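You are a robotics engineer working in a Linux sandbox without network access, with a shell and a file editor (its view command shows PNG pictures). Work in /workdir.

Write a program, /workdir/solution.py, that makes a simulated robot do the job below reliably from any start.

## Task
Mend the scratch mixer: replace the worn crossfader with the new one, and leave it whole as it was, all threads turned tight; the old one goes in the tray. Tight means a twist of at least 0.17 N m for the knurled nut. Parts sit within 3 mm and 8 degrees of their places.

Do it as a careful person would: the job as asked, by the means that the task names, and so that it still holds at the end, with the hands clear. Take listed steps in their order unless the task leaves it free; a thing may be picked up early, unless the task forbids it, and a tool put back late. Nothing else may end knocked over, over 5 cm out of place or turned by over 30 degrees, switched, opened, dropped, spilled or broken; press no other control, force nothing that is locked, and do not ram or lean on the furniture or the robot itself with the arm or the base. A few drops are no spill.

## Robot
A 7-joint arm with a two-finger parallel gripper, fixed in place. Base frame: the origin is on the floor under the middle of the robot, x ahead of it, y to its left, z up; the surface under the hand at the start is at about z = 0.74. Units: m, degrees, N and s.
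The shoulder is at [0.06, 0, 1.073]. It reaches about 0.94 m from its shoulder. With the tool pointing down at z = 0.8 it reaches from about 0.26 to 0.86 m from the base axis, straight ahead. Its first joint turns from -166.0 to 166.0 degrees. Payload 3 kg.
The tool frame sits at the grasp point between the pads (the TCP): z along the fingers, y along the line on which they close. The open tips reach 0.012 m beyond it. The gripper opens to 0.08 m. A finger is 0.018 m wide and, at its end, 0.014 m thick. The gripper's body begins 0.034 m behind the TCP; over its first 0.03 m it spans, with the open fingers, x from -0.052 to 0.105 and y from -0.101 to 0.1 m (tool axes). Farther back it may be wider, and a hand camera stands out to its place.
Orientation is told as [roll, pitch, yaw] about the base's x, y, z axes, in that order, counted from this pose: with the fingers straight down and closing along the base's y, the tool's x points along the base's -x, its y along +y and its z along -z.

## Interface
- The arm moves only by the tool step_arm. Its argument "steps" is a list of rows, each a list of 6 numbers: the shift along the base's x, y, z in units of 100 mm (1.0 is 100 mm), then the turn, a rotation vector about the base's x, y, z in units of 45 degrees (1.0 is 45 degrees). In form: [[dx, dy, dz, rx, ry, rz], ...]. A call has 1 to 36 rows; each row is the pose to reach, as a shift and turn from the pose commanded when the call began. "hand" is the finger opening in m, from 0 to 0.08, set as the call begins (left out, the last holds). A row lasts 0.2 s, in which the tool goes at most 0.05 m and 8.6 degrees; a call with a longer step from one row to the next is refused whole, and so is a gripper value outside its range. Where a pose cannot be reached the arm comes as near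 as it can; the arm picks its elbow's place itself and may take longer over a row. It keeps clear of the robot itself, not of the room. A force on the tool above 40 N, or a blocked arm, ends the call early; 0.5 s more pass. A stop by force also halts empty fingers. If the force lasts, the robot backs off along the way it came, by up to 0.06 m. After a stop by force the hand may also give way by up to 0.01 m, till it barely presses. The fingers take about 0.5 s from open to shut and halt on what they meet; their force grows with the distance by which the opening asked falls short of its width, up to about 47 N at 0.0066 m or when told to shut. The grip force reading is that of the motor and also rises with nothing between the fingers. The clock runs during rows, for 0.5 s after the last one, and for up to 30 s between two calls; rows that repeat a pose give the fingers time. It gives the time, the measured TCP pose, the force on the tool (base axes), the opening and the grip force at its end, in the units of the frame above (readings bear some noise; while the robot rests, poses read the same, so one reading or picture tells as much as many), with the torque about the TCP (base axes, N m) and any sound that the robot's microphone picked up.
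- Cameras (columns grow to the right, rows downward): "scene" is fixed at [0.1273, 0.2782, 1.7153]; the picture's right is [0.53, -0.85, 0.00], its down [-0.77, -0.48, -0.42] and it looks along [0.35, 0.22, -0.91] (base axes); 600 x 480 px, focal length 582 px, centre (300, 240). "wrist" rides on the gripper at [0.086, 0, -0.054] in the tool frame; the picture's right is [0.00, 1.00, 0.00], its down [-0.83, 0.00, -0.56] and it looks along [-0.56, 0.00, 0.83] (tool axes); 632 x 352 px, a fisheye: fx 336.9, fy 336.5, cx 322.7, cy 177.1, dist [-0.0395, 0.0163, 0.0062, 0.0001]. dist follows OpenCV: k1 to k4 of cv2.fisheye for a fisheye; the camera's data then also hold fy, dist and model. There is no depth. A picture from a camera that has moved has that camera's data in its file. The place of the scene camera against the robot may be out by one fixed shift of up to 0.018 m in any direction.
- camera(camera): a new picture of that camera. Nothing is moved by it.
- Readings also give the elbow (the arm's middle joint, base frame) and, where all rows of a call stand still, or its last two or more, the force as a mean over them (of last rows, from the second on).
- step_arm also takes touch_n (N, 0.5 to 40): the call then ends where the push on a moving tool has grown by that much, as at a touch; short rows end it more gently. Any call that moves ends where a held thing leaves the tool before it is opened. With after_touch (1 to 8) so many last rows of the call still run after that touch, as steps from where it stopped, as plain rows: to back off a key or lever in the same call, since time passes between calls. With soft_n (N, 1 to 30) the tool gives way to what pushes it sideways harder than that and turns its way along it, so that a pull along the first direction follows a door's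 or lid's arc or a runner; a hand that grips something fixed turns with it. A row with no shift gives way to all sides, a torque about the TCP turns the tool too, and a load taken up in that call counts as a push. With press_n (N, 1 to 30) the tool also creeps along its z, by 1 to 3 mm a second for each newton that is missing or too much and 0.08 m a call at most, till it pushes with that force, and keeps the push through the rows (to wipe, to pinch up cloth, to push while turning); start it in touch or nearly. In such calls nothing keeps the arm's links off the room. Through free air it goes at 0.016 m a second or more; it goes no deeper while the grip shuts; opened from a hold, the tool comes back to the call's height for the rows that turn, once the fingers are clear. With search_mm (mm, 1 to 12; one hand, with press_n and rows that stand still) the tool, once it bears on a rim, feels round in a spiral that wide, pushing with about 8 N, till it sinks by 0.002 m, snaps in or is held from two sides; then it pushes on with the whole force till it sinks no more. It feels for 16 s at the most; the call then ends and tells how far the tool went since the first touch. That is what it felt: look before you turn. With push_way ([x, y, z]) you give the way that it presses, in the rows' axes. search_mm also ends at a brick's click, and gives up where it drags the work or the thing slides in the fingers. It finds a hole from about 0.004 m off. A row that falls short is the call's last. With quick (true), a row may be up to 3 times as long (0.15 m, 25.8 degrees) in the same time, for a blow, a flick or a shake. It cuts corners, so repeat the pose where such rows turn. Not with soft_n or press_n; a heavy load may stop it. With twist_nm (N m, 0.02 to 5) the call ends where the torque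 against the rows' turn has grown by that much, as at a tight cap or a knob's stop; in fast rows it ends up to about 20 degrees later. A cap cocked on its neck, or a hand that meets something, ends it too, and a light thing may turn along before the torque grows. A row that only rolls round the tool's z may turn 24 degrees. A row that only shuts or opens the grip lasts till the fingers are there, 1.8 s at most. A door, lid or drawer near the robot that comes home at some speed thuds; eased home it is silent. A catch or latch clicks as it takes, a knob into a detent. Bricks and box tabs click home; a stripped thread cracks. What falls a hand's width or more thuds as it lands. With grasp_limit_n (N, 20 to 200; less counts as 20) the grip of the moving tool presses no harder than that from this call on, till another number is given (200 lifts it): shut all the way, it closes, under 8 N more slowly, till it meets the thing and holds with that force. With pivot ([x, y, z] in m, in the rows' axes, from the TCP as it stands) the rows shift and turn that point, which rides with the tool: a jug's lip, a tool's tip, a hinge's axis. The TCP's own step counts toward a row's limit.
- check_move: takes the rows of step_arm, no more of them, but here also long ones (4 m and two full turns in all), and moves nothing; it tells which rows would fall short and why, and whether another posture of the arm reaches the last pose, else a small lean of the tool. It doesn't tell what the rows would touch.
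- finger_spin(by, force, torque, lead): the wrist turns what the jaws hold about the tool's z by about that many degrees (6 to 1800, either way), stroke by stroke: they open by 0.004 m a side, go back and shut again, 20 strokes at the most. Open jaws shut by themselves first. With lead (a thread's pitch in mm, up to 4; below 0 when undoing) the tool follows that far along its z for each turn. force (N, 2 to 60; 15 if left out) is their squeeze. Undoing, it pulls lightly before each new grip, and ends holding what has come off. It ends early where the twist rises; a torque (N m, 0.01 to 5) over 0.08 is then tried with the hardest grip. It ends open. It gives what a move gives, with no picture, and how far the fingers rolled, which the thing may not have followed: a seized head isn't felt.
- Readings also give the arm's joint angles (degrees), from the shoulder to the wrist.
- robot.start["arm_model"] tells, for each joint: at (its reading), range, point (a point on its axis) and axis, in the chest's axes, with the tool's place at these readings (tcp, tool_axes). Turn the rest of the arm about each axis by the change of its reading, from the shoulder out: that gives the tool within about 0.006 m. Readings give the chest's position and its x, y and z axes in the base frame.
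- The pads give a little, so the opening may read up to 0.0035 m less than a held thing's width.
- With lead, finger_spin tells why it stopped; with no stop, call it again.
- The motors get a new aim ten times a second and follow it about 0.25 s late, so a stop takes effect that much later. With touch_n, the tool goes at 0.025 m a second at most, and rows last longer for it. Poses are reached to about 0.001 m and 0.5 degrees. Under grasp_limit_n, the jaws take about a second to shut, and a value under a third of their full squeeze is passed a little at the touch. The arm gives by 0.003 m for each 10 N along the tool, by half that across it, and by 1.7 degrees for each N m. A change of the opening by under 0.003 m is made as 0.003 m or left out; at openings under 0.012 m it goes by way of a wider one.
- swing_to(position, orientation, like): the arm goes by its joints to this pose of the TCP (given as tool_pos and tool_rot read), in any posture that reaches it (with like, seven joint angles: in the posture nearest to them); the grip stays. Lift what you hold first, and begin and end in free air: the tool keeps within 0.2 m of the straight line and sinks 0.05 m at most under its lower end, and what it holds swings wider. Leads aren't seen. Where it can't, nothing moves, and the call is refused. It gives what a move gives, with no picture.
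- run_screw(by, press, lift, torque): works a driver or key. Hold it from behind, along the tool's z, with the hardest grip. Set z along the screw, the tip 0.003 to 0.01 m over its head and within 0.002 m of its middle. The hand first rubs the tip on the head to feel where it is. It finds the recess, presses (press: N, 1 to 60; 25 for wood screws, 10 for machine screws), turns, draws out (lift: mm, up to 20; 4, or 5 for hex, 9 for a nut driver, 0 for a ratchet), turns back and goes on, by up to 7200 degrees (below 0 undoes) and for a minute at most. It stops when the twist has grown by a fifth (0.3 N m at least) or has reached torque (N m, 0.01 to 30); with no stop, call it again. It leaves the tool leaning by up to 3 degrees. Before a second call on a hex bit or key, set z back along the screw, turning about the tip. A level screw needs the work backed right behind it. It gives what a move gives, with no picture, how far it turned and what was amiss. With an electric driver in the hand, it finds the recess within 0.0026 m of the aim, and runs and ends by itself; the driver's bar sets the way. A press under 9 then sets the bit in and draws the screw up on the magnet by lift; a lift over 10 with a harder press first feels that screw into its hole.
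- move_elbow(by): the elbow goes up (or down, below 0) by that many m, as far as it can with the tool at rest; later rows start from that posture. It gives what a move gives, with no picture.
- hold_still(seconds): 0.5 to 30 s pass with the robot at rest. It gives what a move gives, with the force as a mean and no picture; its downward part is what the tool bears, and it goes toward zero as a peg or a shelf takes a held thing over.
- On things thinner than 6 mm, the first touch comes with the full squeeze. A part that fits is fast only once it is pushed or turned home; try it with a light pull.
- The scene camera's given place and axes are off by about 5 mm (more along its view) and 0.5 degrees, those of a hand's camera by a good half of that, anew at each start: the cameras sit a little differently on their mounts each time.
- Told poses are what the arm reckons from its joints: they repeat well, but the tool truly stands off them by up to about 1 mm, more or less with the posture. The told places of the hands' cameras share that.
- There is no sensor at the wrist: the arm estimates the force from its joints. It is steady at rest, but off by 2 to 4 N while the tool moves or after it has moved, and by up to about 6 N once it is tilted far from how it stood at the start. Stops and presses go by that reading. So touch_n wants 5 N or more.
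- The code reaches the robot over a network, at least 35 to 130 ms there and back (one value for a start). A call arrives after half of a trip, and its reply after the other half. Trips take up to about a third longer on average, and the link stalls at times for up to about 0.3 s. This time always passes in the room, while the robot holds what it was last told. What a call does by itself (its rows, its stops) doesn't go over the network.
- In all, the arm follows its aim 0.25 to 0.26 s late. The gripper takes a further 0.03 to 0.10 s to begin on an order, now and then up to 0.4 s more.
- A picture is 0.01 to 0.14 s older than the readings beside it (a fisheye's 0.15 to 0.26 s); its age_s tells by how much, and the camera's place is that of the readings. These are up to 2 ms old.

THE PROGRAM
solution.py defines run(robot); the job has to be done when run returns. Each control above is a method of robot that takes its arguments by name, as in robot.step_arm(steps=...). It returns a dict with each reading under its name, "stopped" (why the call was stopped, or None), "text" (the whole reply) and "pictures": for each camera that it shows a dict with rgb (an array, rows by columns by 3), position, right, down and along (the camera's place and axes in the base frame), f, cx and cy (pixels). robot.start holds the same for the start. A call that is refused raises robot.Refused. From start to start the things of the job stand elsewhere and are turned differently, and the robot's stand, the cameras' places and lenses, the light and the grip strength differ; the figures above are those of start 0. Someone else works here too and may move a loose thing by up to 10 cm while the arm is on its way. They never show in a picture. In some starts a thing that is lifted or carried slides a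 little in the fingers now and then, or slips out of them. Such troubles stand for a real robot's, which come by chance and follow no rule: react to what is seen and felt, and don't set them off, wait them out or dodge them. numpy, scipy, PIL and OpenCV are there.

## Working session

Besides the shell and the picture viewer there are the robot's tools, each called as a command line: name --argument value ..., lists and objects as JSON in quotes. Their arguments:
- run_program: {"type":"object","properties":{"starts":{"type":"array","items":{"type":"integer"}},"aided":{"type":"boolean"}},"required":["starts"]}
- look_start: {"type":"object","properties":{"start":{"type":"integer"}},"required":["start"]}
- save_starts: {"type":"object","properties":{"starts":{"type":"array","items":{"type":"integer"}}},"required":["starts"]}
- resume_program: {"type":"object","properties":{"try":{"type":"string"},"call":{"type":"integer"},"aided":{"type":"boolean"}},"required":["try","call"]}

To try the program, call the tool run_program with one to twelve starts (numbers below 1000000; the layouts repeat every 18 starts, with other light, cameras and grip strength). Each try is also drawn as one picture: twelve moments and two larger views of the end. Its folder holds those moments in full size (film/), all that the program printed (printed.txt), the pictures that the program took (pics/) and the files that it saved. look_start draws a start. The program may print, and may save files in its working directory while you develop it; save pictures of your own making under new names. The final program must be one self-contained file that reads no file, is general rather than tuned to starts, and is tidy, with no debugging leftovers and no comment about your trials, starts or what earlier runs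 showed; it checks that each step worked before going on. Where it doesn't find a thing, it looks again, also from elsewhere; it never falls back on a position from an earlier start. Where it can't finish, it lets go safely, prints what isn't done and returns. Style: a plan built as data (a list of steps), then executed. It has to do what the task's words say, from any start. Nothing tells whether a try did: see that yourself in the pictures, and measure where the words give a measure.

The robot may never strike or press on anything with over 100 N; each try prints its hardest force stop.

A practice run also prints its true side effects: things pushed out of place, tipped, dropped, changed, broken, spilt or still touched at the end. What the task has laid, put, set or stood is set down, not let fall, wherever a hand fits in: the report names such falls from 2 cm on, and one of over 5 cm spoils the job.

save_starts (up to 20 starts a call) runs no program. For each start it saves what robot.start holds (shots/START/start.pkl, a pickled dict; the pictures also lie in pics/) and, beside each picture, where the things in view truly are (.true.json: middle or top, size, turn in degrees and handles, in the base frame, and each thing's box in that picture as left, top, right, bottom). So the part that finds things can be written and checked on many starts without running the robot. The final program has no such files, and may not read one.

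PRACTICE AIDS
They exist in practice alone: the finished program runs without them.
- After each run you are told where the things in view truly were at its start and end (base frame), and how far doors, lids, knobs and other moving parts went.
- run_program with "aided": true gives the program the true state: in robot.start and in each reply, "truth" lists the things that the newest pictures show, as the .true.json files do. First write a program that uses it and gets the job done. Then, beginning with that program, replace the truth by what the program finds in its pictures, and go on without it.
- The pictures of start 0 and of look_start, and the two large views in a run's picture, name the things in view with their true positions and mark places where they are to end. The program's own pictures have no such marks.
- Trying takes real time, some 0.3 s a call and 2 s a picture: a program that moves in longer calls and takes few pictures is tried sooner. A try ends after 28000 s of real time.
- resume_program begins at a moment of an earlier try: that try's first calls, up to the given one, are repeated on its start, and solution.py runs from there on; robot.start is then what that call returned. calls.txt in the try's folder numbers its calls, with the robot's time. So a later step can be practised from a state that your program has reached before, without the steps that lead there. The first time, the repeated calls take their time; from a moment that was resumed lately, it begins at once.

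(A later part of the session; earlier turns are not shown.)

```bash
cd /workdir; cat src/a_head* src/b_shapes* src/c_eye*
```

```text
"""Replace the worn crossfader of a scratch mixer and put the mixer together again.

Things are found by fitting models of them to the pictures. The job is the list PLAN at the
end of the file; every step looks first, checks its own result and is tried again if need be.
Lengths are in metres and angles in degrees, except in the part drawings (millimetres).
A pose is a 4 x 4 matrix in the base frame.
"""
import contextlib
import copy
from collections import namedtuple

import cv2
import numpy as np
from scipy import ndimage
from scipy.spatial.transform import Rotation

TABLE_Z = 0.74
UP = np.array([0.0, 0.0, 1.0])


# ------------------------------------------------------------------ poses

def shift(x=0.0, y=0.0, z=0.0):
    pose = np.eye(4)
    pose[:3, 3] = x, y, z
    return pose


def turn(x=0.0, y=0.0, z=0.0):
    """The pose that turns by this rotation vector."""
    pose = np.eye(4)
    pose[:3, :3] = Rotation.from_rotvec([x, y, z], degrees=True).as_matrix()
    return pose


def inverse(pose):
    return np.linalg.inv(pose)


def apply(pose, points):
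    return np.asarray(points) @ pose[:3, :3].T + pose[:3, 3]


def place_of(pose):
    return pose[..., :3, 3].copy()


def turn_between(first, second):
    """The rotation vector, in base axes, that takes the first pose's axes to the second's."""
    return Rotation.from_matrix(second[:3, :3] @ first[:3, :3].T).as_rotvec(degrees=True)


def angle_between(first, second):
    return np.degrees(np.arccos(np.clip(np.dot(unit(first), unit(second)), -1, 1)))


def nudged(pose, change):
    """The pose shifted and turned about its own origin, both in base axes."""
    result = turn(*change[3:]) @ pose
    result[:3, 3] = pose[:3, 3] + change[:3]
    return result


def unit(vectors):
    vectors = np.asarray(vectors, float)
    return vectors / np.maximum(np.linalg.norm(vectors, axis=-1, keepdims=True), 1e-12)


def bearing(vector):
    return np.degrees(np.arctan2(vector[..., 1], vector[..., 0]))


def heading(angle):
    return np.array([np.cos(np.radians(angle)), np.sin(np.radians(angle)), 0.0])


def wrap(angle, period=360.0):
    return (angle + period / 2) % period - period / 2


def apart(first, second):
    """The level distance between two places."""
    return np.linalg.norm(np.asarray(first)[..., :2] - np.asarray(second)[..., :2], axis=-1)


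def radius_of(place):
    return apart(place, (0, 0))


def raised(pose, by):
    return shift(z=by) @ pose


def at_least(pose, level):
    return raised(pose, max(0.0, level - pose[2, 3]))


def spun(pose, angle):
    """The pose turned about the upright through its own origin."""
    return nudged(pose, [0, 0, 0, 0, 0, angle])


# ------------------------------------------------------------------ part drawings

def circle(diameter, x=0.0, y=0.0, sides=16):
    angles = (np.arange(sides) + 0.5) * 2 * np.pi / sides
    radius = diameter / 2 / np.cos(np.pi / sides)
    return np.stack([x + radius * np.cos(angles), y + radius * np.sin(angles)], 1)


def rectangle(length, width, x=0.0, y=0.0, corner=0.0):
    signs = np.array([[1, 1], [-1, 1], [-1, -1], [1, -1]])
    corners = signs * [length / 2 - corner, width / 2 - corner] + [x, y]
    return np.repeat(corners, 3, 0) + circle(2 * corner, sides=12) if corner else corners


class Shape:
    """Convex solids with a colour each, and points along their edges."""

    SPACING = 3.0

    def __init__(self, **fields):
        self.__dict__.update(fields)

    @classmethod
    def prism(cls, outline, low, high, colour, top=None, contrast=0, traced=True):
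        """A solid between two outlines. Contrast marks print lighter (+1) or darker (-1)."""
        below = np.c_[outline, np.full(len(outline), low)]
        above = np.c_[outline if top is None else top, np.full(len(outline), high)]
        sides = unit(np.cross(np.roll(below, -1, 0) - below, above - below))
        edges = []
        for i, side in enumerate(sides):
            after = (i + 1) % len(sides)
            edges.append((above[i], above[after], side, UP))
            if not contrast:
                edges.append((below[i], below[after], side, -UP))
                edges.append((below[i], above[i], side, sides[i - 1]))
        rows = []
        for start, end, face, other in edges if traced else []:
            length = np.linalg.norm(end - start)
            count = int(np.ceil(length / max(cls.SPACING, length / 24))) if length > 1.0 else 0
            for part in (np.arange(count) + 0.5) / max(count, 1):
                point = (start + part * (end - start)) / 1000
                rows.append([point, (end - start) / length, face, other])
        rows = np.reshape(rows, (-1, 4, 3))
        levels = np.r_[(sides * below).sum(1), high, -low] / 1000
        return cls(normals=np.vstack([sides, UP, -UP]), levels=levels,
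                   counts=np.array([len(levels)]), colours=np.array([colour]),
                   corners=np.vstack([below, above]) / 1000, points=rows[:, 0],
                   directions=rows[:, 1:], contrasts=np.full(len(rows), contrast))

    @classmethod
    def marking(cls, outline, level, contrast):
        return cls.prism(outline, level - 0.05, level + 0.05, "any", contrast=contrast)

    @classmethod
    def join(cls, *shapes):
        return cls(**{name: np.concatenate([vars(shape)[name] for shape in shapes])
                      for name in vars(shapes[0])})

    def at(self, pose):
        normals = self.normals @ pose[:3, :3].T
        moved = dict(normals=normals, levels=self.levels + normals @ pose[:3, 3],
                     corners=apply(pose, self.corners), points=apply(pose, self.points),
                     directions=self.directions @ pose[:3, :3].T)
        return Shape(**{**vars(self), **moved})

    def cast(self, origin, rays):
        """How far each unit ray goes before it hits, and which solid it hits."""
        slope = (rays @ self.normals.T).astype(np.float32)
        slope[slope == 0] = 1e-9
        reach = (self.levels - self.normals @ origin).astype(np.float32) / slope
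        starts = np.cumsum(self.counts) - self.counts
        enter = np.maximum.reduceat(np.where(slope < 0, reach, -np.inf), starts, axis=1)
        leave = np.minimum.reduceat(np.where(slope > 0, reach, np.inf), starts, axis=1)
        hits = np.where((enter < leave) & (enter > 0), enter, np.inf)
        return hits.min(1), hits.argmin(1)

    def solids(self):
        """The corners of each solid: those of its lower outline, then those of its upper."""
        return np.split(self.corners, np.cumsum(2 * (self.counts - 2))[:-1])

    def middle(self):
        return (self.corners.min(0) + self.corners.max(0)) / 2

    def foot(self):
        return self.corners[:, 2].min()


MIXER_TOP, COVER_TOP, TRAY_FLOOR, NUT_HEIGHT = 0.055, 0.073, 0.004, 0.015
# The mixer's other faders and knobs, which look much like the cap and are to be left alone.
CONTROLS = np.array([(-40, 106, 0), (40, 106, 0), (-64, 159, 0), (64, 159, 0)]) / 1000


def draw_mixer():
    """The origin is on the table, under the middle of the crossfader; y points to the back."""
    solids = [Shape.prism(rectangle(189.6, 219.8, y=76, corner=5), 4, 55, "black"),
              Shape.prism(rectangle(170, 200, y=76), 0, 4, "any", traced=False),
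              Shape.marking(rectangle(176, 1.3, y=36), 55, +1)]
    for side in (-1, 1):
        solids += [Shape.prism(circle(4.8, 51 * side, sides=12), 55, 82.4, "any"),
                   Shape.prism(rectangle(14, 8, 40 * side, 106), 55, 67, "any", traced=False),
                   Shape.prism(circle(14, 64 * side, 159, 8), 55, 71, "any", traced=False),
                   Shape.marking(circle(10.2, 22 * side), 55, +1),
                   Shape.marking(circle(6.1, 22 * side), 55.1, -1)]
    return Shape.join(*solids)


def draw_cover():
    solids = [Shape.prism(rectangle(126, 40), 0, 18, "red"),
              Shape.marking(rectangle(56, 4.9), 18, -1)]
    for side in (-1, 1):
        solids.append(Shape.marking(circle(6, 51 * side), 18, -1))
        solids += [Shape.marking(rectangle(1.1, 8, x, 12.5 * side), 18, +1)
                   for x in (-22.5, 0, 22.5)]
    return Shape.join(*solids)


def draw_nut():
    return Shape.join(Shape.prism(circle(14), 0, 5, "steel"),
                      Shape.prism(circle(24.1, sides=24), 5, 15, "steel"),
                      Shape.marking(circle(5.5), 15, -1))


def draw_cap():
    skirt = rectangle(15, 23.8, corner=1)
    return Shape.join(Shape.prism(skirt, 0, 10, "grey"),
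                      Shape.prism(skirt, 10, 17, "grey", top=rectangle(10, 23.8, corner=1)),
                      Shape.marking(rectangle(1.2, 21.6), 17, -1))


def draw_fader(case, board):
    """The origin is under the middle of the circuit board, between the pins."""
    return Shape.join(Shape.prism(rectangle(73.8, 21.8), 0, 2.4, board),
                      Shape.prism(rectangle(73.8, 22), 2.4, 14, case),
                      Shape.prism(rectangle(8, 3), 14, 30, "steel"),
                      Shape.marking(rectangle(56, 3.8), 14, -1),
                      *[Shape.prism(circle(3.6, x, sides=12), -9.8, 0, "gold") for x in (-22, 22)])


def draw_tray():
    return Shape.prism(rectangle(124, 94, corner=8), 0, 25, "yellow",
                       top=rectangle(130, 100, corner=8))


def draw_fingers(gap):
    """Both fingers in the tool frame, drawn a little large."""
    tip = rectangle(20, 18, y=500 * gap + 8.5)
    root = rectangle(30, 30, y=500 * gap + 33)
    finger = Shape.join(Shape.prism(tip, -16, 12, "any", traced=False),
                        Shape.prism(root, -40, -6, "any", top=tip, traced=False))
    return Shape.join(finger, finger.at(turn(z=180)))


# ------------------------------------------------------------------ seeing

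# Log colours are told as lightness, greenness and warmth, counted from those of the table.
TONES = np.array([[1 / 3, 1 / 3, 1 / 3], [-0.5, 1.0, -0.5], [1.0, 0.0, -1.0]], np.float32)
SOFTNESS = np.array([0.3, 0.04, 0.1], np.float32)
EDGE_WEIGHTS = np.array([1.0, 2.5, 0.8], np.float32)
COLOURS = {
    "table": ((-9.0, -0.055, -0.25), (9.0, 0.075, 0.28)),
    "grey": ((-1.0, -0.22, -0.25), (9.0, -0.05, 0.3)),
    "black": ((-9.0, -0.24, -0.45), (-0.3, -0.04, 0.25)),
    "red": ((-9.0, -1.2, 0.3), (9.0, -0.27, 1.6)),
    "rust": ((-9.0, -0.25, 0.15), (0.2, 0.0, 0.85)),
    "board": ((-9.0, 0.07, -0.9), (9.0, 1.0, 0.3)),
    "gold": ((-9.0, -0.05, 0.35), (9.0, 1.0, 2.5)),
    "yellow": ((-9.0, 0.02, 0.75), (9.0, 0.9, 2.5)),
}
# What a loose part can lie on, by its colour: the table, the tray, the mixer and the cover.
GROUNDS = {"table": 0.0, "yellow": TRAY_FLOOR, "black": MIXER_TOP, "red": COVER_TOP}
UNSEEN = 0.4


class View:
    """One picture with its camera. The screen is whatever stands in front: fingers, a load."""

    def __init__(self, picture, trim=np.eye(4), screen=None):
        self.told = np.eye(4)
        self.told[:3] = np.column_stack(
            [picture[key] for key in ("right", "down", "along", "position")])
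        self.set_trim(trim)
        self.focal = np.array([picture["f"], picture.get("fy", picture["f"])])
        self.centre = np.array([picture["cx"], picture["cy"]])
        self.bend = picture["dist"] if picture.get("model") == "fisheye" else None
        self.screen = screen
        self.rgb = np.asarray(picture["rgb"], np.float32) + 2
        self.size = np.array(self.rgb.shape[1::-1])
        tones = np.log(cv2.GaussianBlur(self.rgb, (0, 0), 1.2)) @ TONES.T
        some = tones[::4, ::4].reshape(-1, 3)
        greenish = some[(abs(some[:, 1] - 0.16) < 0.08) & (abs(some[:, 2] - 0.15) < 0.35)]
        table = np.median(greenish, 0) if len(greenish) > 200 else [4.3, 0.14, 0.15]
        self.tones = tones - np.float32(table)
        self.matches = {}

    def set_trim(self, trim):
        self.pose = self.told @ trim
        self.eye = place_of(self.pose)

    def behind(self, shape):
        """The same picture, with one more thing in the way."""
        view = copy.copy(self)
        view.screen, view.matches = Shape.join(self.screen, shape), {}
        return view

    def among(self, things):
        """The same picture, in which these known things pass for table."""
        plain = self.match("table")
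        for corners, colour in zip(things.solids(), things.colours):
            as_expected = self.match(colour) if colour in GROUNDS else UNSEEN
            plain = np.maximum(plain, np.float32(as_expected) * self.outline([corners]))
        view = copy.copy(self)
        view.matches = {**self.matches, "table": plain}
        return view

    def bent(self, angle):
        square = angle * angle
        k1, k2, k3, k4 = self.bend
        return 1 + square * (k1 + square * (k2 + square * (k3 + square * k4)))

    def project(self, points):
        local = (np.asarray(points) - self.eye) @ self.pose[:3, :3]
        if self.bend is None:
            return local[..., :2] / np.maximum(local[..., 2:], 1e-6) * self.focal + self.centre
        radius = np.maximum(np.hypot(local[..., :1], local[..., 1:2]), 1e-12)
        angle = np.arctan2(radius, local[..., 2:])
        return local[..., :2] * angle * self.bent(angle) / radius * self.focal + self.centre

    def rays(self, pixels):
        flat = (np.asarray(pixels) - self.centre) / self.focal
        depth = np.ones_like(flat[..., :1])
        if self.bend is not None:
            angle = radius = np.maximum(np.hypot(flat[..., :1], flat[..., 1:]), 1e-12)
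            for _ in range(4):
                angle = radius / self.bent(angle)
            flat, depth = flat / radius * np.sin(angle), np.cos(angle)
        return unit(np.concatenate([flat, depth], -1)) @ self.pose[:3, :3].T

    def on_level(self, pixels, level):
        rays = self.rays(pixels)
        return self.eye + rays * (level - self.eye[2]) / np.minimum(rays[..., 2:], -1e-3)

    def inside(self, pixels, margin=2):
        return ((pixels >= margin) & (pixels <= self.size - 1 - margin)).all(-1)

    def outline(self, solids):
        """The pixels that the solids cover."""
        mask = np.zeros(self.size[::-1], np.uint8)
        for corners in solids:
            between = [corners + part * (np.roll(corners, step, 0) - corners)
                       for part in (0, 0.25, 0.5, 0.75) for step in (1, len(corners) // 2)]
            pixels = np.clip(self.project(np.vstack(between)), -2000, 2000)
            cv2.fillConvexPoly(mask, cv2.convexHull(np.int32(pixels.round())), 1)
        return mask > 0

    def hidden(self):
        if "hidden" not in self.matches:
            self.matches["hidden"] = self.outline(self.screen.solids() if self.screen else [])
        return self.matches["hidden"]

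    def match(self, colour):
        """For each pixel, from 0 to 1, how well it has this colour."""
        if colour not in self.matches:
            low, high = np.float32(COLOURS[colour])
            depth = np.minimum(self.tones - low, high - self.tones) / SOFTNESS
            agreement = np.clip(depth + 0.5, 0, 1)
            self.matches[colour] = agreement[..., 0] * agreement[..., 1] * agreement[..., 2]
            self.matches[colour][self.hidden()] = UNSEEN
        return self.matches[colour]

    def sample(self, image, pixels, outside=UNSEEN):
        """The image's values at a two-dimensional array of pixels."""
        return cv2.remap(image, np.float32(pixels), None, cv2.INTER_LINEAR,
                         borderMode=cv2.BORDER_CONSTANT, borderValue=outside)


def pixel_grid(corner, counts, stride):
    columns, rows = np.meshgrid(np.arange(counts[0]), np.arange(counts[1]))
    return corner + stride * np.stack([columns, rows], -1)


def colour_search(view, shape, pose, reach):
    """Slide a shape by up to reach to where the colours fit best; gives the score and pose."""
    placed = shape.at(pose)
    middle = placed.middle()
    pixels = view.project(placed.corners)
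    low, high = pixels.min(0), pixels.max(0)
    stride = max(1.0, np.sqrt(np.prod(high - low)) / 26)
    corner, counts = low - 3 * stride, np.int32((high - low) / stride) + 8
    rays = view.rays(pixel_grid(corner, counts, stride)).reshape(-1, 3)
    distance, solid = placed.cast(view.eye, rays)
    covered = np.isfinite(distance).reshape(counts[::-1])
    # Steel looks grey only where it faces up; its sides mirror what is around.
    tops = np.array([corners[:, 2].max() for corners in placed.solids()])[solid]
    on_top = view.eye[2] + np.minimum(distance, 9) * rays[:, 2] > tops - 0.002
    colours = placed.colours[solid]
    colours = np.where(colours == "steel", np.where(on_top, "grey", "any"), colours)
    colours = np.where(covered, colours.reshape(covered.shape), "any")
    around = ndimage.binary_dilation(covered, iterations=3) & ~covered
    slack = int(reach * view.focal[0] / np.linalg.norm(middle - view.eye) / stride)
    window = pixel_grid(corner - slack * stride, counts + 2 * slack, stride)

    def agreement(colour, mask):
        seen = view.sample(view.match(colour), window)
        return cv2.matchTemplate(seen, np.float32(mask), cv2.TM_CCORR) / mask.sum()

    masks = {colour: colours == colour for colour in set(colours.flat) - {"any"}}
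    if not masks:
        return 0.0, pose
    weights = {colour: np.sqrt(mask.sum()) for colour, mask in masks.items()}
    within = sum(weights[colour] * agreement(colour, mask) for colour, mask in masks.items())
    scores = within / sum(weights.values()) * (0.2 + 0.8 * agreement("table", around))
    row, column = np.unravel_index(scores.argmax(), scores.shape)
    pixel = view.project(middle) + stride * (np.array([column, row]) - slack)
    return max(float(scores.max()), 0.0), shift(*(view.on_level(pixel, middle[2]) - middle)) @ pose


def likely_places(view, colour, size, level, near, reach, allowed):
    """Places around near where a patch of this colour and size lies by itself."""
    cell = size / 8
    steps = np.arange(-reach - size, reach + size, cell)
    points = np.stack(np.broadcast_arrays(near[0] + steps[:, None], near[1] + steps, level), -1)
    pixels = view.project(points)
    patch = ndimage.gaussian_filter(view.sample(view.match(colour), pixels, 0.0), 1.5)
    plain = view.sample(view.match("table"), pixels)
    wide, narrow = (width ** 2 * ndimage.uniform_filter(plain, width) for width in (17, 11))
    scores = np.sqrt(abs(patch)) * ((wide - narrow) / (17 ** 2 - 11 ** 2)) ** 2
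    scores *= (patch > 0.08) & (apart(points, near) < reach) & allowed(points)
    scores[view.sample(np.float32(view.hidden()), pixels, 1.0) > 0] = 0
    peaks = (scores == ndimage.maximum_filter(scores, 7)) & (scores > 0.02)
    return points[peaks][np.argsort(-scores[peaks])[:5]]


def edge_profiles(view, placed, width):
    """The visible edge points, their normals in the picture, and the edge strength across."""
    offsets = placed.points - view.eye
    rays, distance = unit(offsets), np.linalg.norm(offsets, axis=1)
    tangents, faces, others = placed.directions.transpose(1, 0, 2)
    front, other_front = (rays * faces).sum(1) < 0, (rays * others).sum(1) < 0
    rounded = (faces * others).sum(1) > 0.85
    pixels = view.project(placed.points)
    along = view.project(placed.points + 0.001 * tangents) - pixels
    chosen = np.flatnonzero(np.where(rounded, front != other_front, front | other_front)
                            & view.inside(pixels, 5)
                            & (np.linalg.norm(np.cross(rays, tangents), axis=1) > 0.25))
    blockers = placed if view.screen is None else Shape.join(placed, view.screen)
    chosen = chosen[blockers.cast(view.eye, rays[chosen])[0] > distance[chosen] - 0.0005]
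    pixels, along = pixels[chosen], unit(along[chosen])
    normals = along[:, ::-1] * [1, -1]
    outward = view.project(placed.points[chosen] + 0.001 * faces[chosen]) - pixels
    normals *= np.where((normals * outward).sum(1, keepdims=True) < 0, -1, 1)
    steps = np.arange(-width - 1, width + 1.01, 0.5)
    if not len(chosen):
        return chosen, normals, steps[2:-2], np.zeros((0, len(steps) - 4))
    grid = pixels[:, None] + steps[:, None] * normals[:, None]
    strips = sum(cv2.remap(view.rgb, np.float32(grid + side * along[:, None]), None,
                           cv2.INTER_CUBIC, borderMode=cv2.BORDER_REPLICATE)
                 for side in (-2, -1, 0, 1, 2)) / 5
    slopes = (strips[:, 4:] + strips[:, 3:-1] - strips[:, 1:-3] - strips[:, :-4]) / 2
    slopes = slopes / (strips.mean(1, keepdims=True) + 15) @ TONES.T * EDGE_WEIGHTS
    contrasts = placed.contrasts[chosen, None]
    strength = np.where(contrasts == 0, np.linalg.norm(slopes, axis=2),
                        np.maximum(-contrasts * slopes[..., 0], 0))
    return chosen, normals, steps[2:-2], strength


def edge_peaks(steps, strength):
    """Where each profile has an edge, and how much each edge counts (0 to 1)."""
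    before, here, after = strength[:, :-2], strength[:, 1:-1], strength[:, 2:]
    is_peak = (here >= before) & (here > after)
    places = steps[1:-1] + 0.25 * (before - after) / np.minimum(before - 2 * here + after, -1e-9)
    floor = np.maximum(0.07, 2.0 * np.percentile(strength, 25, axis=1, keepdims=True))
    return np.where(is_peak, places, 0), is_peak * here ** 3 / (here ** 3 + floor ** 3)


def edge_fit(views, shape, pose, freedom, spreads=(6, 4, 2, 1, 0.7), axes=np.eye(3), trim=None):
    """Pull a shape onto the edges in the views, and with them the camera's trim if given.

    Freedom tells how far the pose may be off along and about the axes. Gives the
    pose, the share of the visible edges that the pictures bear out, and the trim.
    """
    leeway = np.r_[freedom, [0.003] * 3 + [0.25] * 3 if trim is not None else np.zeros(6)]
    free = np.flatnonzero(leeway)
    state, support = np.zeros(12), 0.0

    def unpack(values):
        moved = nudged(pose, np.r_[axes @ values[:3], axes @ values[3:6]])
        return moved, None if trim is None else nudged(trim, values[6:])

    def seen_at(view, points, values):
        moved, trimmed = unpack(values)
        if trim is not None:
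            view.set_trim(trimmed)
        return view.project(apply(moved, points))

    for spread in spreads:
        slopes, places, weights = [], [], []
        for view in views:
            seen_at(view, shape.points[:1], state)
            placed = shape.at(unpack(state)[0])
            chosen, normals, steps, strength = edge_profiles(view, placed, 4 + 2 * int(spread))
            probes = [seen_at(view, shape.points[chosen], state + 0.01 * leeway * np.eye(12)[i])
                      for i in free]
            base = seen_at(view, shape.points[chosen], state)
            slopes.append(100 * ((np.array(probes) - base) * normals).sum(2).T)
            peak_places, peak_weights = edge_peaks(steps, strength)
            places.append(peak_places)
            weights.append(peak_weights)
        slopes, places, weights = np.vstack(slopes), np.vstack(places), np.vstack(weights)
        if len(slopes) < 12:
            return pose, 0.0, trim
        step = np.zeros(len(free))
        for _ in range(8):
            pull = weights * np.exp(-0.5 * ((places - (slopes @ step)[:, None]) / spread) ** 2)
            pull /= (pull.sum(1, keepdims=True) + 0.15) * (2 * spread) ** 2
            step = np.linalg.solve(slopes.T * pull.sum(1) @ slopes + np.eye(len(free)),
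                                   slopes.T @ (pull * places).sum(1) - state[free] / leeway[free])
        state[free] += step * leeway[free]
        misses = places - (slopes @ step)[:, None]
        support = float((weights * np.exp(-0.5 * (misses / 1.2) ** 2)).max(1).mean())
    fitted, trimmed = unpack(state)
    return fitted, support, trimmed


FLAT, ASKEW = (0.01, 0.01, 0, 0, 0, 5), (0.01, 0.01, 0.006, 8, 8, 5)


def score_of(found):
    return found[0]


def support_of(fit):
    return fit[1]


def recognise(view, shape, guesses, reach, freedom=FLAT):
    """The best pose within reach of the guesses, with a score from 0 to 1."""
    guesses = [pose for pose in guesses
               if view.inside(view.project(apply(pose, shape.middle())), -20)]
    rough = sorted((colour_search(view, shape, pose, reach) for pose in guesses),
                   key=score_of, reverse=True)
    best = (0.0, None)
    for score, pose in rough[:4]:
        if score > max(0.15, 0.7 * rough[0][0]):
            pose = max((colour_search(view, shape, spun(pose, angle), reach / 4)
                        for angle in (0, -4, 4, -8, 8)), key=score_of)[1]
            pose, support, _ = edge_fit([view], shape, pose, freedom)
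            score = support * colour_search(view, shape, pose, 0)[0] ** 0.5
            best = max(best, (score, pose), key=score_of)
    return best


def propped(view, shape, pose):
    """The score and pose of a thing that seems to be at this pose but lies on something else."""
    sight = view.eye - apply(pose, shape.middle())
    found = [recognise(view, shape, [shift(*height * sight / sight[2]) @ pose @ turn(*tilt)],
                       0.015, ASKEW)
             for height in (0.005, 0.015)
             for tilt in ((0, 0), (15, 0), (-15, 0), (0, 10), (0, -10))]
    return max(found, key=score_of)


def resting_poses(shape, rests, place, level):
    """Poses of a shape over a place; a rest is a tilt and the turns in which it looks unlike."""
    poses = []
    for tilt, yaws, *_ in rests:
        for yaw in yaws:
            placed = shape.at(turn(z=yaw) @ tilt)
            x, y = np.asarray(place)[:2] - placed.middle()[:2]
            poses.append(shift(x, y, level - placed.foot()) @ turn(z=yaw) @ tilt)
    return poses


def hunt(view, shape, rests, colour, level, near, reach, allowed=lambda places: True):
    """Look for a thing that rests in any way within reach of near; gives (score, pose) pairs."""
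    extent = np.sort(np.ptp(shape.corners, axis=0))
    size = (extent[2] + extent[1]) / 2
    middle, found = level + extent[0] / 2, []
    for place in likely_places(view, colour, size, middle, near, reach, allowed):
        guesses = [resting_poses(shape, [rest], place, level) for rest in rests]
        found.append(max((recognise(view, shape, poses, size / 2) for poses in guesses),
                         key=score_of))
    return [(score, pose) for score, pose in found if pose is not None]
```

```bash
cd /workdir; cat src/d_* src/e_* src/f_*
```

```text
# ------------------------------------------------------------------ room on the table

BUMP = 4.0  # the cost of a pose in which the hand would meet something


def underside(opening):
    """Points on the lower side of the fingers, the palm and the camera, in the tool frame."""
    points = [(x, side * (500 * opening + out + thick), z)
              for side in (-1, 1) for x in (-9, 0, 9) for thick in (0, 7, 14)
              for out, z in ((0, 12), (8, -8), (18, -24))]
    points += [(x, y, z) for y in np.linspace(-101, 101, 15)
               for x, z in ((-51, -44), (-34, -38), (-17, -34), (0, -34), (17, -34), (34, -38))]
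    points += [(x, y, z) for y in np.linspace(-45, 45, 7)
               for x, z in ((50, -39), (66, -39), (82, -39), (94, -48), (105, -58))]
    return np.array(points) / 1000


WRIST = np.array([0.0, 0.0, -0.207])
UNDER_WRIST = np.vstack([np.c_[circle(width, sides=sides), np.full(sides, -0.085)]
                         for width, sides in ((0.08, 6), (0.16, 12), (0.24, 18))])


def carried(poses, points):
    """For each pose, where these points of its frame are."""
    return points @ poses[:, :3, :3].transpose(0, 2, 1) + poses[:, None, :3, 3]


def hand_points(tools, opening):
    """For each tool pose, the low points of the hand and the wrist."""
    return np.concatenate([carried(tools, underside(opening)),
                           carried(tools, WRIST[None]) + UNDER_WRIST], axis=1)


class Bench:
    """The heights of what stands on the table, carved out of pictures from several sides."""

    CELL = 0.005
    SPAN = 0.75
    LEVELS = (0.0, 0.015, 0.03, 0.045, 0.06, 0.09, 0.13, 0.3)

    def __init__(self, views, centre):
        self.corner = np.asarray(centre)[:2] - self.SPAN
        count = int(2 * self.SPAN / self.CELL)
        places = self.corner + self.CELL * np.moveaxis(np.indices((count, count)), 0, -1)
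        open_air = []
        for level in self.LEVELS[:-1]:
            points = np.dstack([places, np.full((count, count), TABLE_Z + level)])
            fringe = np.ones((1, 1) if level else (7, 7))
            seen = [view.sample(cv2.erode(view.match("table"), fringe), view.project(points), 0.0)
                    for view in views]
            open_air.append(np.max(seen, 0) > 0.7)
        self.heights = np.array(self.LEVELS)[np.argmax(open_air + [np.ones_like(open_air[0])], 0)]
        for index in (1, 2):
            filled = ndimage.binary_opening(~open_air[index], iterations=2)
            self.heights = np.maximum(self.heights, filled * self.LEVELS[index])
        patches, _ = ndimage.label(ndimage.binary_opening(open_air[0], iterations=2))
        top = places[patches == 1 + np.bincount(patches[patches > 0] - 1, minlength=1).argmax()]
        self.table = self.patch(top)
        self.heights[self.patch(np.vstack([top, circle(0.3)])) & ~self.table] = 0

    def cells(self, points):
        cells = np.round((np.asarray(points)[..., :2] - self.corner) / self.CELL)
        return np.int32(np.clip(cells, 0, len(self.heights) - 1))

    def patch(self, points):
        """The cells within the convex outline of the points."""
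        mask = np.zeros(self.heights.shape, np.uint8)
        if len(points):
            cv2.fillConvexPoly(mask, cv2.convexHull(self.cells(points)[:, ::-1].copy()), 1)
        return mask > 0

    def places(self):
        """A grid of places on the table, and how far each is from its edge."""
        cells = np.argwhere(self.table[::4, ::4]) * 4
        margins = self.CELL * ndimage.distance_transform_edt(self.table)
        return self.corner + self.CELL * cells, margins[tuple(cells.T)]

    def block(self, points):
        self.heights = np.maximum(self.heights, 0.03 * self.patch(points))

    def forget(self, shape):
        """Take a thing out of the map, to be put in from its drawing wherever it is."""
        self.heights[ndimage.binary_dilation(self.patch(shape.corners), iterations=3)] = 0

    def heights_of(self, shape):
        return np.max([self.patch(corners) * (corners[:, 2].max() - TABLE_Z)
                       for corners in shape.solids()], 0)

    def crowding(self, points, mixer, things):
        """For each row of points, how much they are in or close to something."""
        rows, columns = np.moveaxis(self.cells(points), -1, 0)
        delicate = self.heights_of(mixer)
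        everything = np.max([self.heights, delicate, *map(self.heights_of, things)], 0)

        def depths(heights, margin):
            near = ndimage.maximum_filter(heights, 2 * margin + 1)[rows, columns]
            return np.clip(TABLE_Z + near + 0.004 - points[..., 2], 0, 0.015) * (near > 0)

        inland = ndimage.binary_erosion(self.table, iterations=4)[rows, columns]
        bumps = sum(weight * (inland & (depths(heights, 1) > 0.004)).any(-1)
                    for heights, weight in ((everything, 1), (delicate, 2)))
        return BUMP * bumps + sum(weight * depths(everything, margin).sum(-1)
                                  for margin, weight in ((0, 30), (2, 5), (5, 1)))


# ------------------------------------------------------------------ moving

DOWN = turn(y=180)
MIDDLE_YAW = 45  # the middle of the last joint's range, counted from the outward direction
TWISTED = 70  # how far the upper arm may wind before the arm's posture is set anew
CRUISE_Z, SWING_Z = TABLE_Z + 0.125, TABLE_Z + 0.3
TOUCH = 7


class Setback(Exception):
    """Something did not work out; the step may work when it is begun afresh."""


def tool_at(place, yaw, lean=0.0):
    """A tool pose. A lean above 0 turns the camera upward, one below 0 toward the table."""
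    return shift(*place) @ turn(z=yaw) @ DOWN @ turn(y=lean)


def wind_of(tool):
    """How far the last joint is from the middle of its range."""
    return wrap(bearing(tool[..., :3, 1]) - 90 - bearing(place_of(tool)) - MIDDLE_YAW)


def yaw_of(tool):
    """The tool's yaw as the last joint reaches it, not wrapped."""
    return bearing(place_of(tool)) + MIDDLE_YAW + wind_of(tool)


def path(start, goal, step, swing):
    """Poses from start to goal, about step and swing apart, bending round the robot's base."""
    first, change = yaw_of(start), yaw_of(goal) - yaw_of(start)
    tilted = turn(z=-first) @ start
    tilt = turn_between(tilted, turn(z=-first - change) @ goal)
    way = place_of(goal) - place_of(start)
    count = max(np.linalg.norm(way) / step, (abs(change) + np.linalg.norm(tilt)) / swing)
    nearest, poses = min(0.38, radius_of(place_of(start)), radius_of(place_of(goal))), []
    for part in np.linspace(0, 1, int(count) + 2)[1:]:
        pose = turn(z=first + part * change) @ turn(*(part * tilt)) @ tilted
        pose[:3, 3] = place_of(start) + part * way
        pose[:2, 3] *= max(1.0, nearest / radius_of(place_of(pose)))
        poses.append(pose)
    return poses


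def rows_for(start, poses):
    rows, before = [], np.zeros(3)
    for pose in poses:
        rotation = turn_between(start, pose)
        if np.linalg.norm(rotation - before) > 180:
            rotation -= 360 * unit(rotation)
        rows.append(np.r_[10 * (place_of(pose) - place_of(start)), rotation / 45].tolist())
        before = rotation
    return rows


class Arm:
    """The robot's controls in terms of tool poses.

    The aim is the pose last commanded; shunned are poses that have proved useless.
    """

    def __init__(self, robot):
        self.robot = robot
        self.shoulder = np.add(robot.start["chest position"], robot.start["arm_model"]["point"][1])
        self.load, self.shunned = None, []
        self.note(robot.start)

    def note(self, reply, aim=None):
        """Take in the readings, and notice if the load has gone."""
        roll, pitch, yaw = reply["tool_rot"]
        self.pose = shift(*reply["tool_pos"]) @ turn(z=yaw) @ turn(y=pitch) @ turn(x=roll) @ DOWN
        self.gap, self.text = reply["finger_gap"], reply["text"]
        self.reading = reply
        arrived = not reply["stopped"] and "out of reach" not in self.text
        self.aim = aim if arrived and aim is not None else self.pose
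        if self.load and self.gap < self.load.grip.width - 0.004:
            raise Setback(f"the {self.unload().name} slipped out of the fingers")
        return arrived

    def unload(self):
        part, self.load = self.load, None
        part.pose = self.pose @ part.hold
        return part

    def follow(self, poses, **options):
        """Go through the poses; tells whether nothing cut the move short."""
        for first in range(0, len(poses), 36):
            batch = poses[first:first + 36]
            reply = self.robot.step_arm(steps=rows_for(self.aim, batch), **options)
            if not self.note(reply, batch[-1]):
                return False
        return True

    def route(self, goal, step, swing):
        """The way to a pose over everything low, with a halt at each corner."""
        stops = [self.aim, at_least(self.aim, CRUISE_Z), at_least(goal, CRUISE_Z), goal]
        if apart(place_of(self.aim), place_of(goal)) < 0.015 \
                and np.linalg.norm(turn_between(self.aim, goal)) < 15:
            stops = [self.aim, goal]
        poses = []
        for start, end in zip(stops, stops[1:]):
            if not np.allclose(start, end):
                poses += path(start, end, step, swing) + [end]
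        return poses or [goal]

    def strain(self, tools):
        """For each tool pose, a cost for being near the joints' ends or like a shunned pose."""
        places, wrists = place_of(tools), carried(tools, WRIST[None])[:, 0]
        outward = (tools[:, :2, 2] * unit(places[:, :2])).sum(1)
        bend = 80 * (radius_of(wrists) - 0.31) - np.degrees(np.arcsin(outward))
        wind = abs(wind_of(tools))
        excesses = [40 * (np.linalg.norm(wrists - self.shoulder, axis=1) - 0.77),
                    12 * (0.45 - radius_of(wrists)), -bend / 12, (wind - 135) / 30]
        shunned = sum((apart(places, place_of(pose)) < 0.03)
                      & ((tools[:, :3, :3] * pose[:3, :3]).sum((1, 2)) > 2.8)
                      for pose in self.shunned)
        return np.maximum(excesses, 0).sum(0) + 0.5 * outward ** 2 + wind / 2000 + 2 * shunned

    def can_reach(self, goal):
        rows = rows_for(self.aim, self.route(goal, 0.15, 40))
        return "fall short" not in self.robot.check_move(steps=rows)["text"]

    def elbow_is_out(self):
        sideways = heading(bearing(apply(self.pose, WRIST) - self.shoulder) + 90)
        return abs((self.reading["elbow"] - self.shoulder) @ sideways) > 0.12

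    def twisted(self):
        """Near the upright the upper arm can wind itself round, till a joint is at its end."""
        first, _, third, *_ = self.reading["joint angles"]
        return max(abs(first - bearing(place_of(self.pose))), abs(third)) > TWISTED

    def untwist(self):
        """Swing the arm into its plain posture, well above the table."""
        ahead = bearing(place_of(self.pose))
        self.rise(max(SWING_Z - self.aim[2, 3], 0.005))
        self.follow(path(self.aim, tool_at(0.6 * heading(ahead) + SWING_Z * UP, ahead + MIDDLE_YAW),
                         0.03, 8))
        if self.pose[2, 3] > SWING_Z - 0.05:
            with contextlib.suppress(self.robot.Refused):
                self.note(self.robot.swing_to(
                    position=self.reading["tool_pos"], orientation=self.reading["tool_rot"],
                    like=[ahead, 10, 0, 115, 0, 55, -MIDDLE_YAW]))

    def head_for(self, goal, **options):
        step, swing = (0.03, 12) if self.load else (0.055, 18)
        arrived = self.follow(self.route(goal, step, swing), quick=True, **options)
        if self.reading["stopped"]:
            self.shunned.append(goal)
            raise Setback("the arm was stopped on its way")
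        return arrived

    def travel(self, goal, **options):
        """Go to a pose in free air, and end there with the elbow up."""
        arrived = self.head_for(goal, **options)
        if self.elbow_is_out():
            self.note(self.robot.move_elbow(by=0.3))
            arrived = self.head_for(goal)
        if self.twisted() and (not arrived or angle_between(goal[:3, 2], -UP) < 10):
            self.untwist()
            arrived = self.head_for(goal)
        if not arrived:
            self.shunned.append(goal)
            raise Setback("the arm did not get where it was sent")
        error = np.r_[place_of(self.pose) - place_of(goal), turn_between(goal, self.pose)]
        self.aim = nudged(goal, error / 2)

    def feel(self, goal, touch=TOUCH):
        """Go straight and slowly to a pose; tells whether something was met on the way."""
        start = self.aim
        if self.follow(path(start, goal, 0.003, 5), touch_n=touch):
            return False
        if "out of reach" in self.text:
            self.shunned.append(goal)
        elif "on the row's line" in self.text:
            way = unit(place_of(goal) - place_of(start))
            self.aim = shift(*way * (way @ (place_of(self.pose) - place_of(start)))) @ start
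        return True

    def rise(self, by):
        goal = raised(self.aim, by)
        return self.follow(path(self.aim, goal, 0.015, 5) + [goal])

    def press(self, force, **options):
        rows = rows_for(self.aim, [self.aim] * 5)
        self.note(self.robot.step_arm(steps=rows, press_n=force, push_way=[0, 0, -1], **options))

    def fingers(self, opening, force=200):
        self.follow([self.aim], hand=opening, grasp_limit_n=force)

    def roll(self, wind, opening, rise=0.0):
        """Set the fingers, then roll the tool to a wind."""
        goal = raised(spun(self.aim, wind - wind_of(self.aim)), rise)
        poses = [self.aim] + path(self.aim, goal, 0.01, 23.5)
        self.follow(poses, hand=opening, grasp_limit_n=200, quick=True)

    def takes_twist(self, torque):
        """Turn what is between the fingers slowly clockwise; tells whether it resists so much."""
        self.fingers(0)
        return not self.follow(path(self.aim, spun(self.aim, -45), 0.01, 3), twist_nm=torque)

    def picture(self, camera):
        return self.robot.camera(camera=camera)["pictures"][camera]


# ------------------------------------------------------------------ the things of the job

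UPRIGHT, LEANING, ON_SIDE, ON_TOP = np.eye(4), turn(x=47), turn(x=90), turn(x=180)
ON_BROAD_SIDE = ON_SIDE @ turn(z=90)
HALF_TURN, FULL_TURN = range(0, 180, 20), range(0, 360, 20)

# A grip: the tool's pose in the part's frame, the part's width, the opening before, the force,
# the tilt in which the part is put down with it, and a cost that ranks it among the others.
Grip = namedtuple("Grip", "frame width opening force down cost")
# A rest: a tilt, the turns in which it looks unlike, the grips from above that move the part,
# and the leaning grip that tips it toward standing upright.
Rest = namedtuple("Rest", "tilt yaws grips tipping")
# A fit: the part's pose on the mixer, how far above that it first meets it, and its push.
Fit = namedtuple("Fit", "seat entry push")


def grip_on(down, y, z, yaw, width, lean=0, force=25):
    """A grip, given in millimetres from the origin of the part as it is put down."""
    frame = inverse(down) @ tool_at((0, y / 1000, z / 1000), yaw, lean)
    return Grip(frame, width / 1000, min(width + 21, 80) / 1000, force, down, 0.003 * width)


def second_best(grip, cost=1.5, **changes):
    return grip._replace(cost=grip.cost + cost, **changes)


def off_middle(grip, by):
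    """The grip moved toward either end of the part."""
    return [second_best(grip, frame=shift(x / 1000) @ grip.frame) for x in (-by, by)]


def variants(grip):
    """A grip from above and, for a part that is hemmed in, its narrow and its leaning form."""
    leaning = grip.frame @ shift(0.002, 0, 0.003) @ turn(y=-30) @ shift(z=-0.006)
    return [grip, second_best(grip, opening=min(grip.opening, grip.width + 0.01)),
            second_best(grip, 2 * BUMP, frame=leaning)]


def both_ways(down, y, z, yaw, width):
    return [grip_on(down, y, z, yaw + half, width) for half in (0, 180)]


def fader_rests():
    tipping = grip_on(UPRIGHT, 6, 11, -90, 73.5, lean=-38)
    by_edges = [end for grip in both_ways(LEANING, -5, 9, 0, 24) for end in off_middle(grip, 19)]
    across = [grip._replace(opening=0.04) for grip in both_ways(ON_SIDE, -7, 15, 0, 13.5)]
    return [Rest(UPRIGHT, HALF_TURN, [grip_on(UPRIGHT, 0, 14, 180, 21.5, force=45)], None),
            Rest(LEANING, FULL_TURN, by_edges + both_ways(LEANING, -5, 9, 90, 73.5), tipping),
            Rest(ON_SIDE, FULL_TURN, across + both_ways(ON_SIDE, -7, 8, 90, 73.5), tipping)]


def nut_rests():
    return [Rest(UPRIGHT, [0], [grip_on(UPRIGHT, 0, 16, 180, 24)], None),
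            Rest(LEANING, FULL_TURN, both_ways(LEANING, -7, 11, 90, 24),
                 grip_on(UPRIGHT, 0, 16, -90, 24, lean=-15)),
            Rest(ON_SIDE, FULL_TURN, both_ways(ON_SIDE, -10, 3, 90, 24),
                 grip_on(UPRIGHT, 6.5, 17.5, -90, 24, lean=-34)),
            Rest(ON_TOP, [0], both_ways(ON_TOP, 0, 0, 90, 24),
                 grip_on(ON_SIDE, 3.5, 5.5, -90, 24, lean=-34))]


def cap_rests():
    upright = [grip_on(UPRIGHT, 0, 14, 90, 14.7, force=35),
               second_best(grip_on(UPRIGHT, 0, 14, 180, 23.5))]
    return [Rest(UPRIGHT, HALF_TURN, upright, None),
            Rest(ON_SIDE, FULL_TURN, both_ways(ON_SIDE, -6, 5, 90, 14.7),
                 grip_on(UPRIGHT, 6.5, 17.5, -90, 14.7, lean=-34)),
            Rest(ON_BROAD_SIDE, FULL_TURN, both_ways(ON_BROAD_SIDE, -8, 7, 90, 23.5),
                 grip_on(turn(z=90), 11, 17.5, -90, 23.5, lean=-34))]


def cover_rests():
    middle = grip_on(UPRIGHT, 0, 15, 180, 39.5)
    return [Rest(UPRIGHT, HALF_TURN, [middle, *off_middle(middle, 40)], None)]


class Part:
    """A thing, the ways in which it can rest (upright first), and what is known of it.

    It is seated on the mixer, or held (hold is its pose in the tool frame), or loose at pose.
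    A close look has to score more than sure to count as a sight of it. Misses are the places
    where the hand has reached for it in vain.
    """

    def __init__(self, name, shape, colour, rests, fit=None, seated=True, sure=0.53):
        self.name, self.shape, self.colour, self.rests = name, shape, colour, rests
        self.fit, self.seated, self.sure = fit, seated, sure
        self.top_grip = rests[0].grips[0] if fit else None
        self.pose = self.hold = self.grip = None
        self.misses = []

    def placed(self):
        return self.shape.at(self.pose)

    def is_nut(self):
        return self.name.endswith("nut")

    def may_be_at(self, pose):
        """After two misses, whatever is seen at a place is taken for something else."""
        return sum(apart(place_of(pose), place) < 0.015 for place in self.misses) < 2

    def rest_like(self, pose):
        return max(self.rests, key=lambda rest: rest.tilt[2, :3] @ pose[2, :3])

    def upright(self):
        return self.pose[2, 2] > 0.9

    def held_well(self):
        """Tells whether it sits in the fingers as it has to for going onto the mixer."""
        slide = self.hold @ self.top_grip.frame
        return (self.grip is self.top_grip and np.linalg.norm(place_of(slide)) < 0.006
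                and angle_between(slide[:3, 2], UP) < 8)


def make_parts():
    fader_fit = Fit(shift(z=MIXER_TOP), 0.010, 26)
    parts = [
        Part("cap", draw_cap(), "grey", cap_rests(), Fit(shift(z=0.075), 0.010, 15)),
        Part("cover", draw_cover(), "red", cover_rests(), Fit(shift(z=MIXER_TOP), 0.028, 8)),
        Part("worn fader", draw_fader("rust", "any"), "rust", fader_rests(), fader_fit, sure=0.42),
        Part("new fader", draw_fader("steel", "board"), "grey", fader_rests(), fader_fit,
             seated=False),
        Part("tray", draw_tray(), "yellow", [Rest(UPRIGHT, HALF_TURN, [], None)],
             seated=False, sure=0.35),
    ]
    parts += [Part(f"{side} nut", draw_nut(), "grey", nut_rests(),
                   Fit(shift(x, 0, COVER_TOP), 0.010, 6))
              for side, x in (("left", -0.051), ("right", 0.051))]
    return {part.name: part for part in parts}
```

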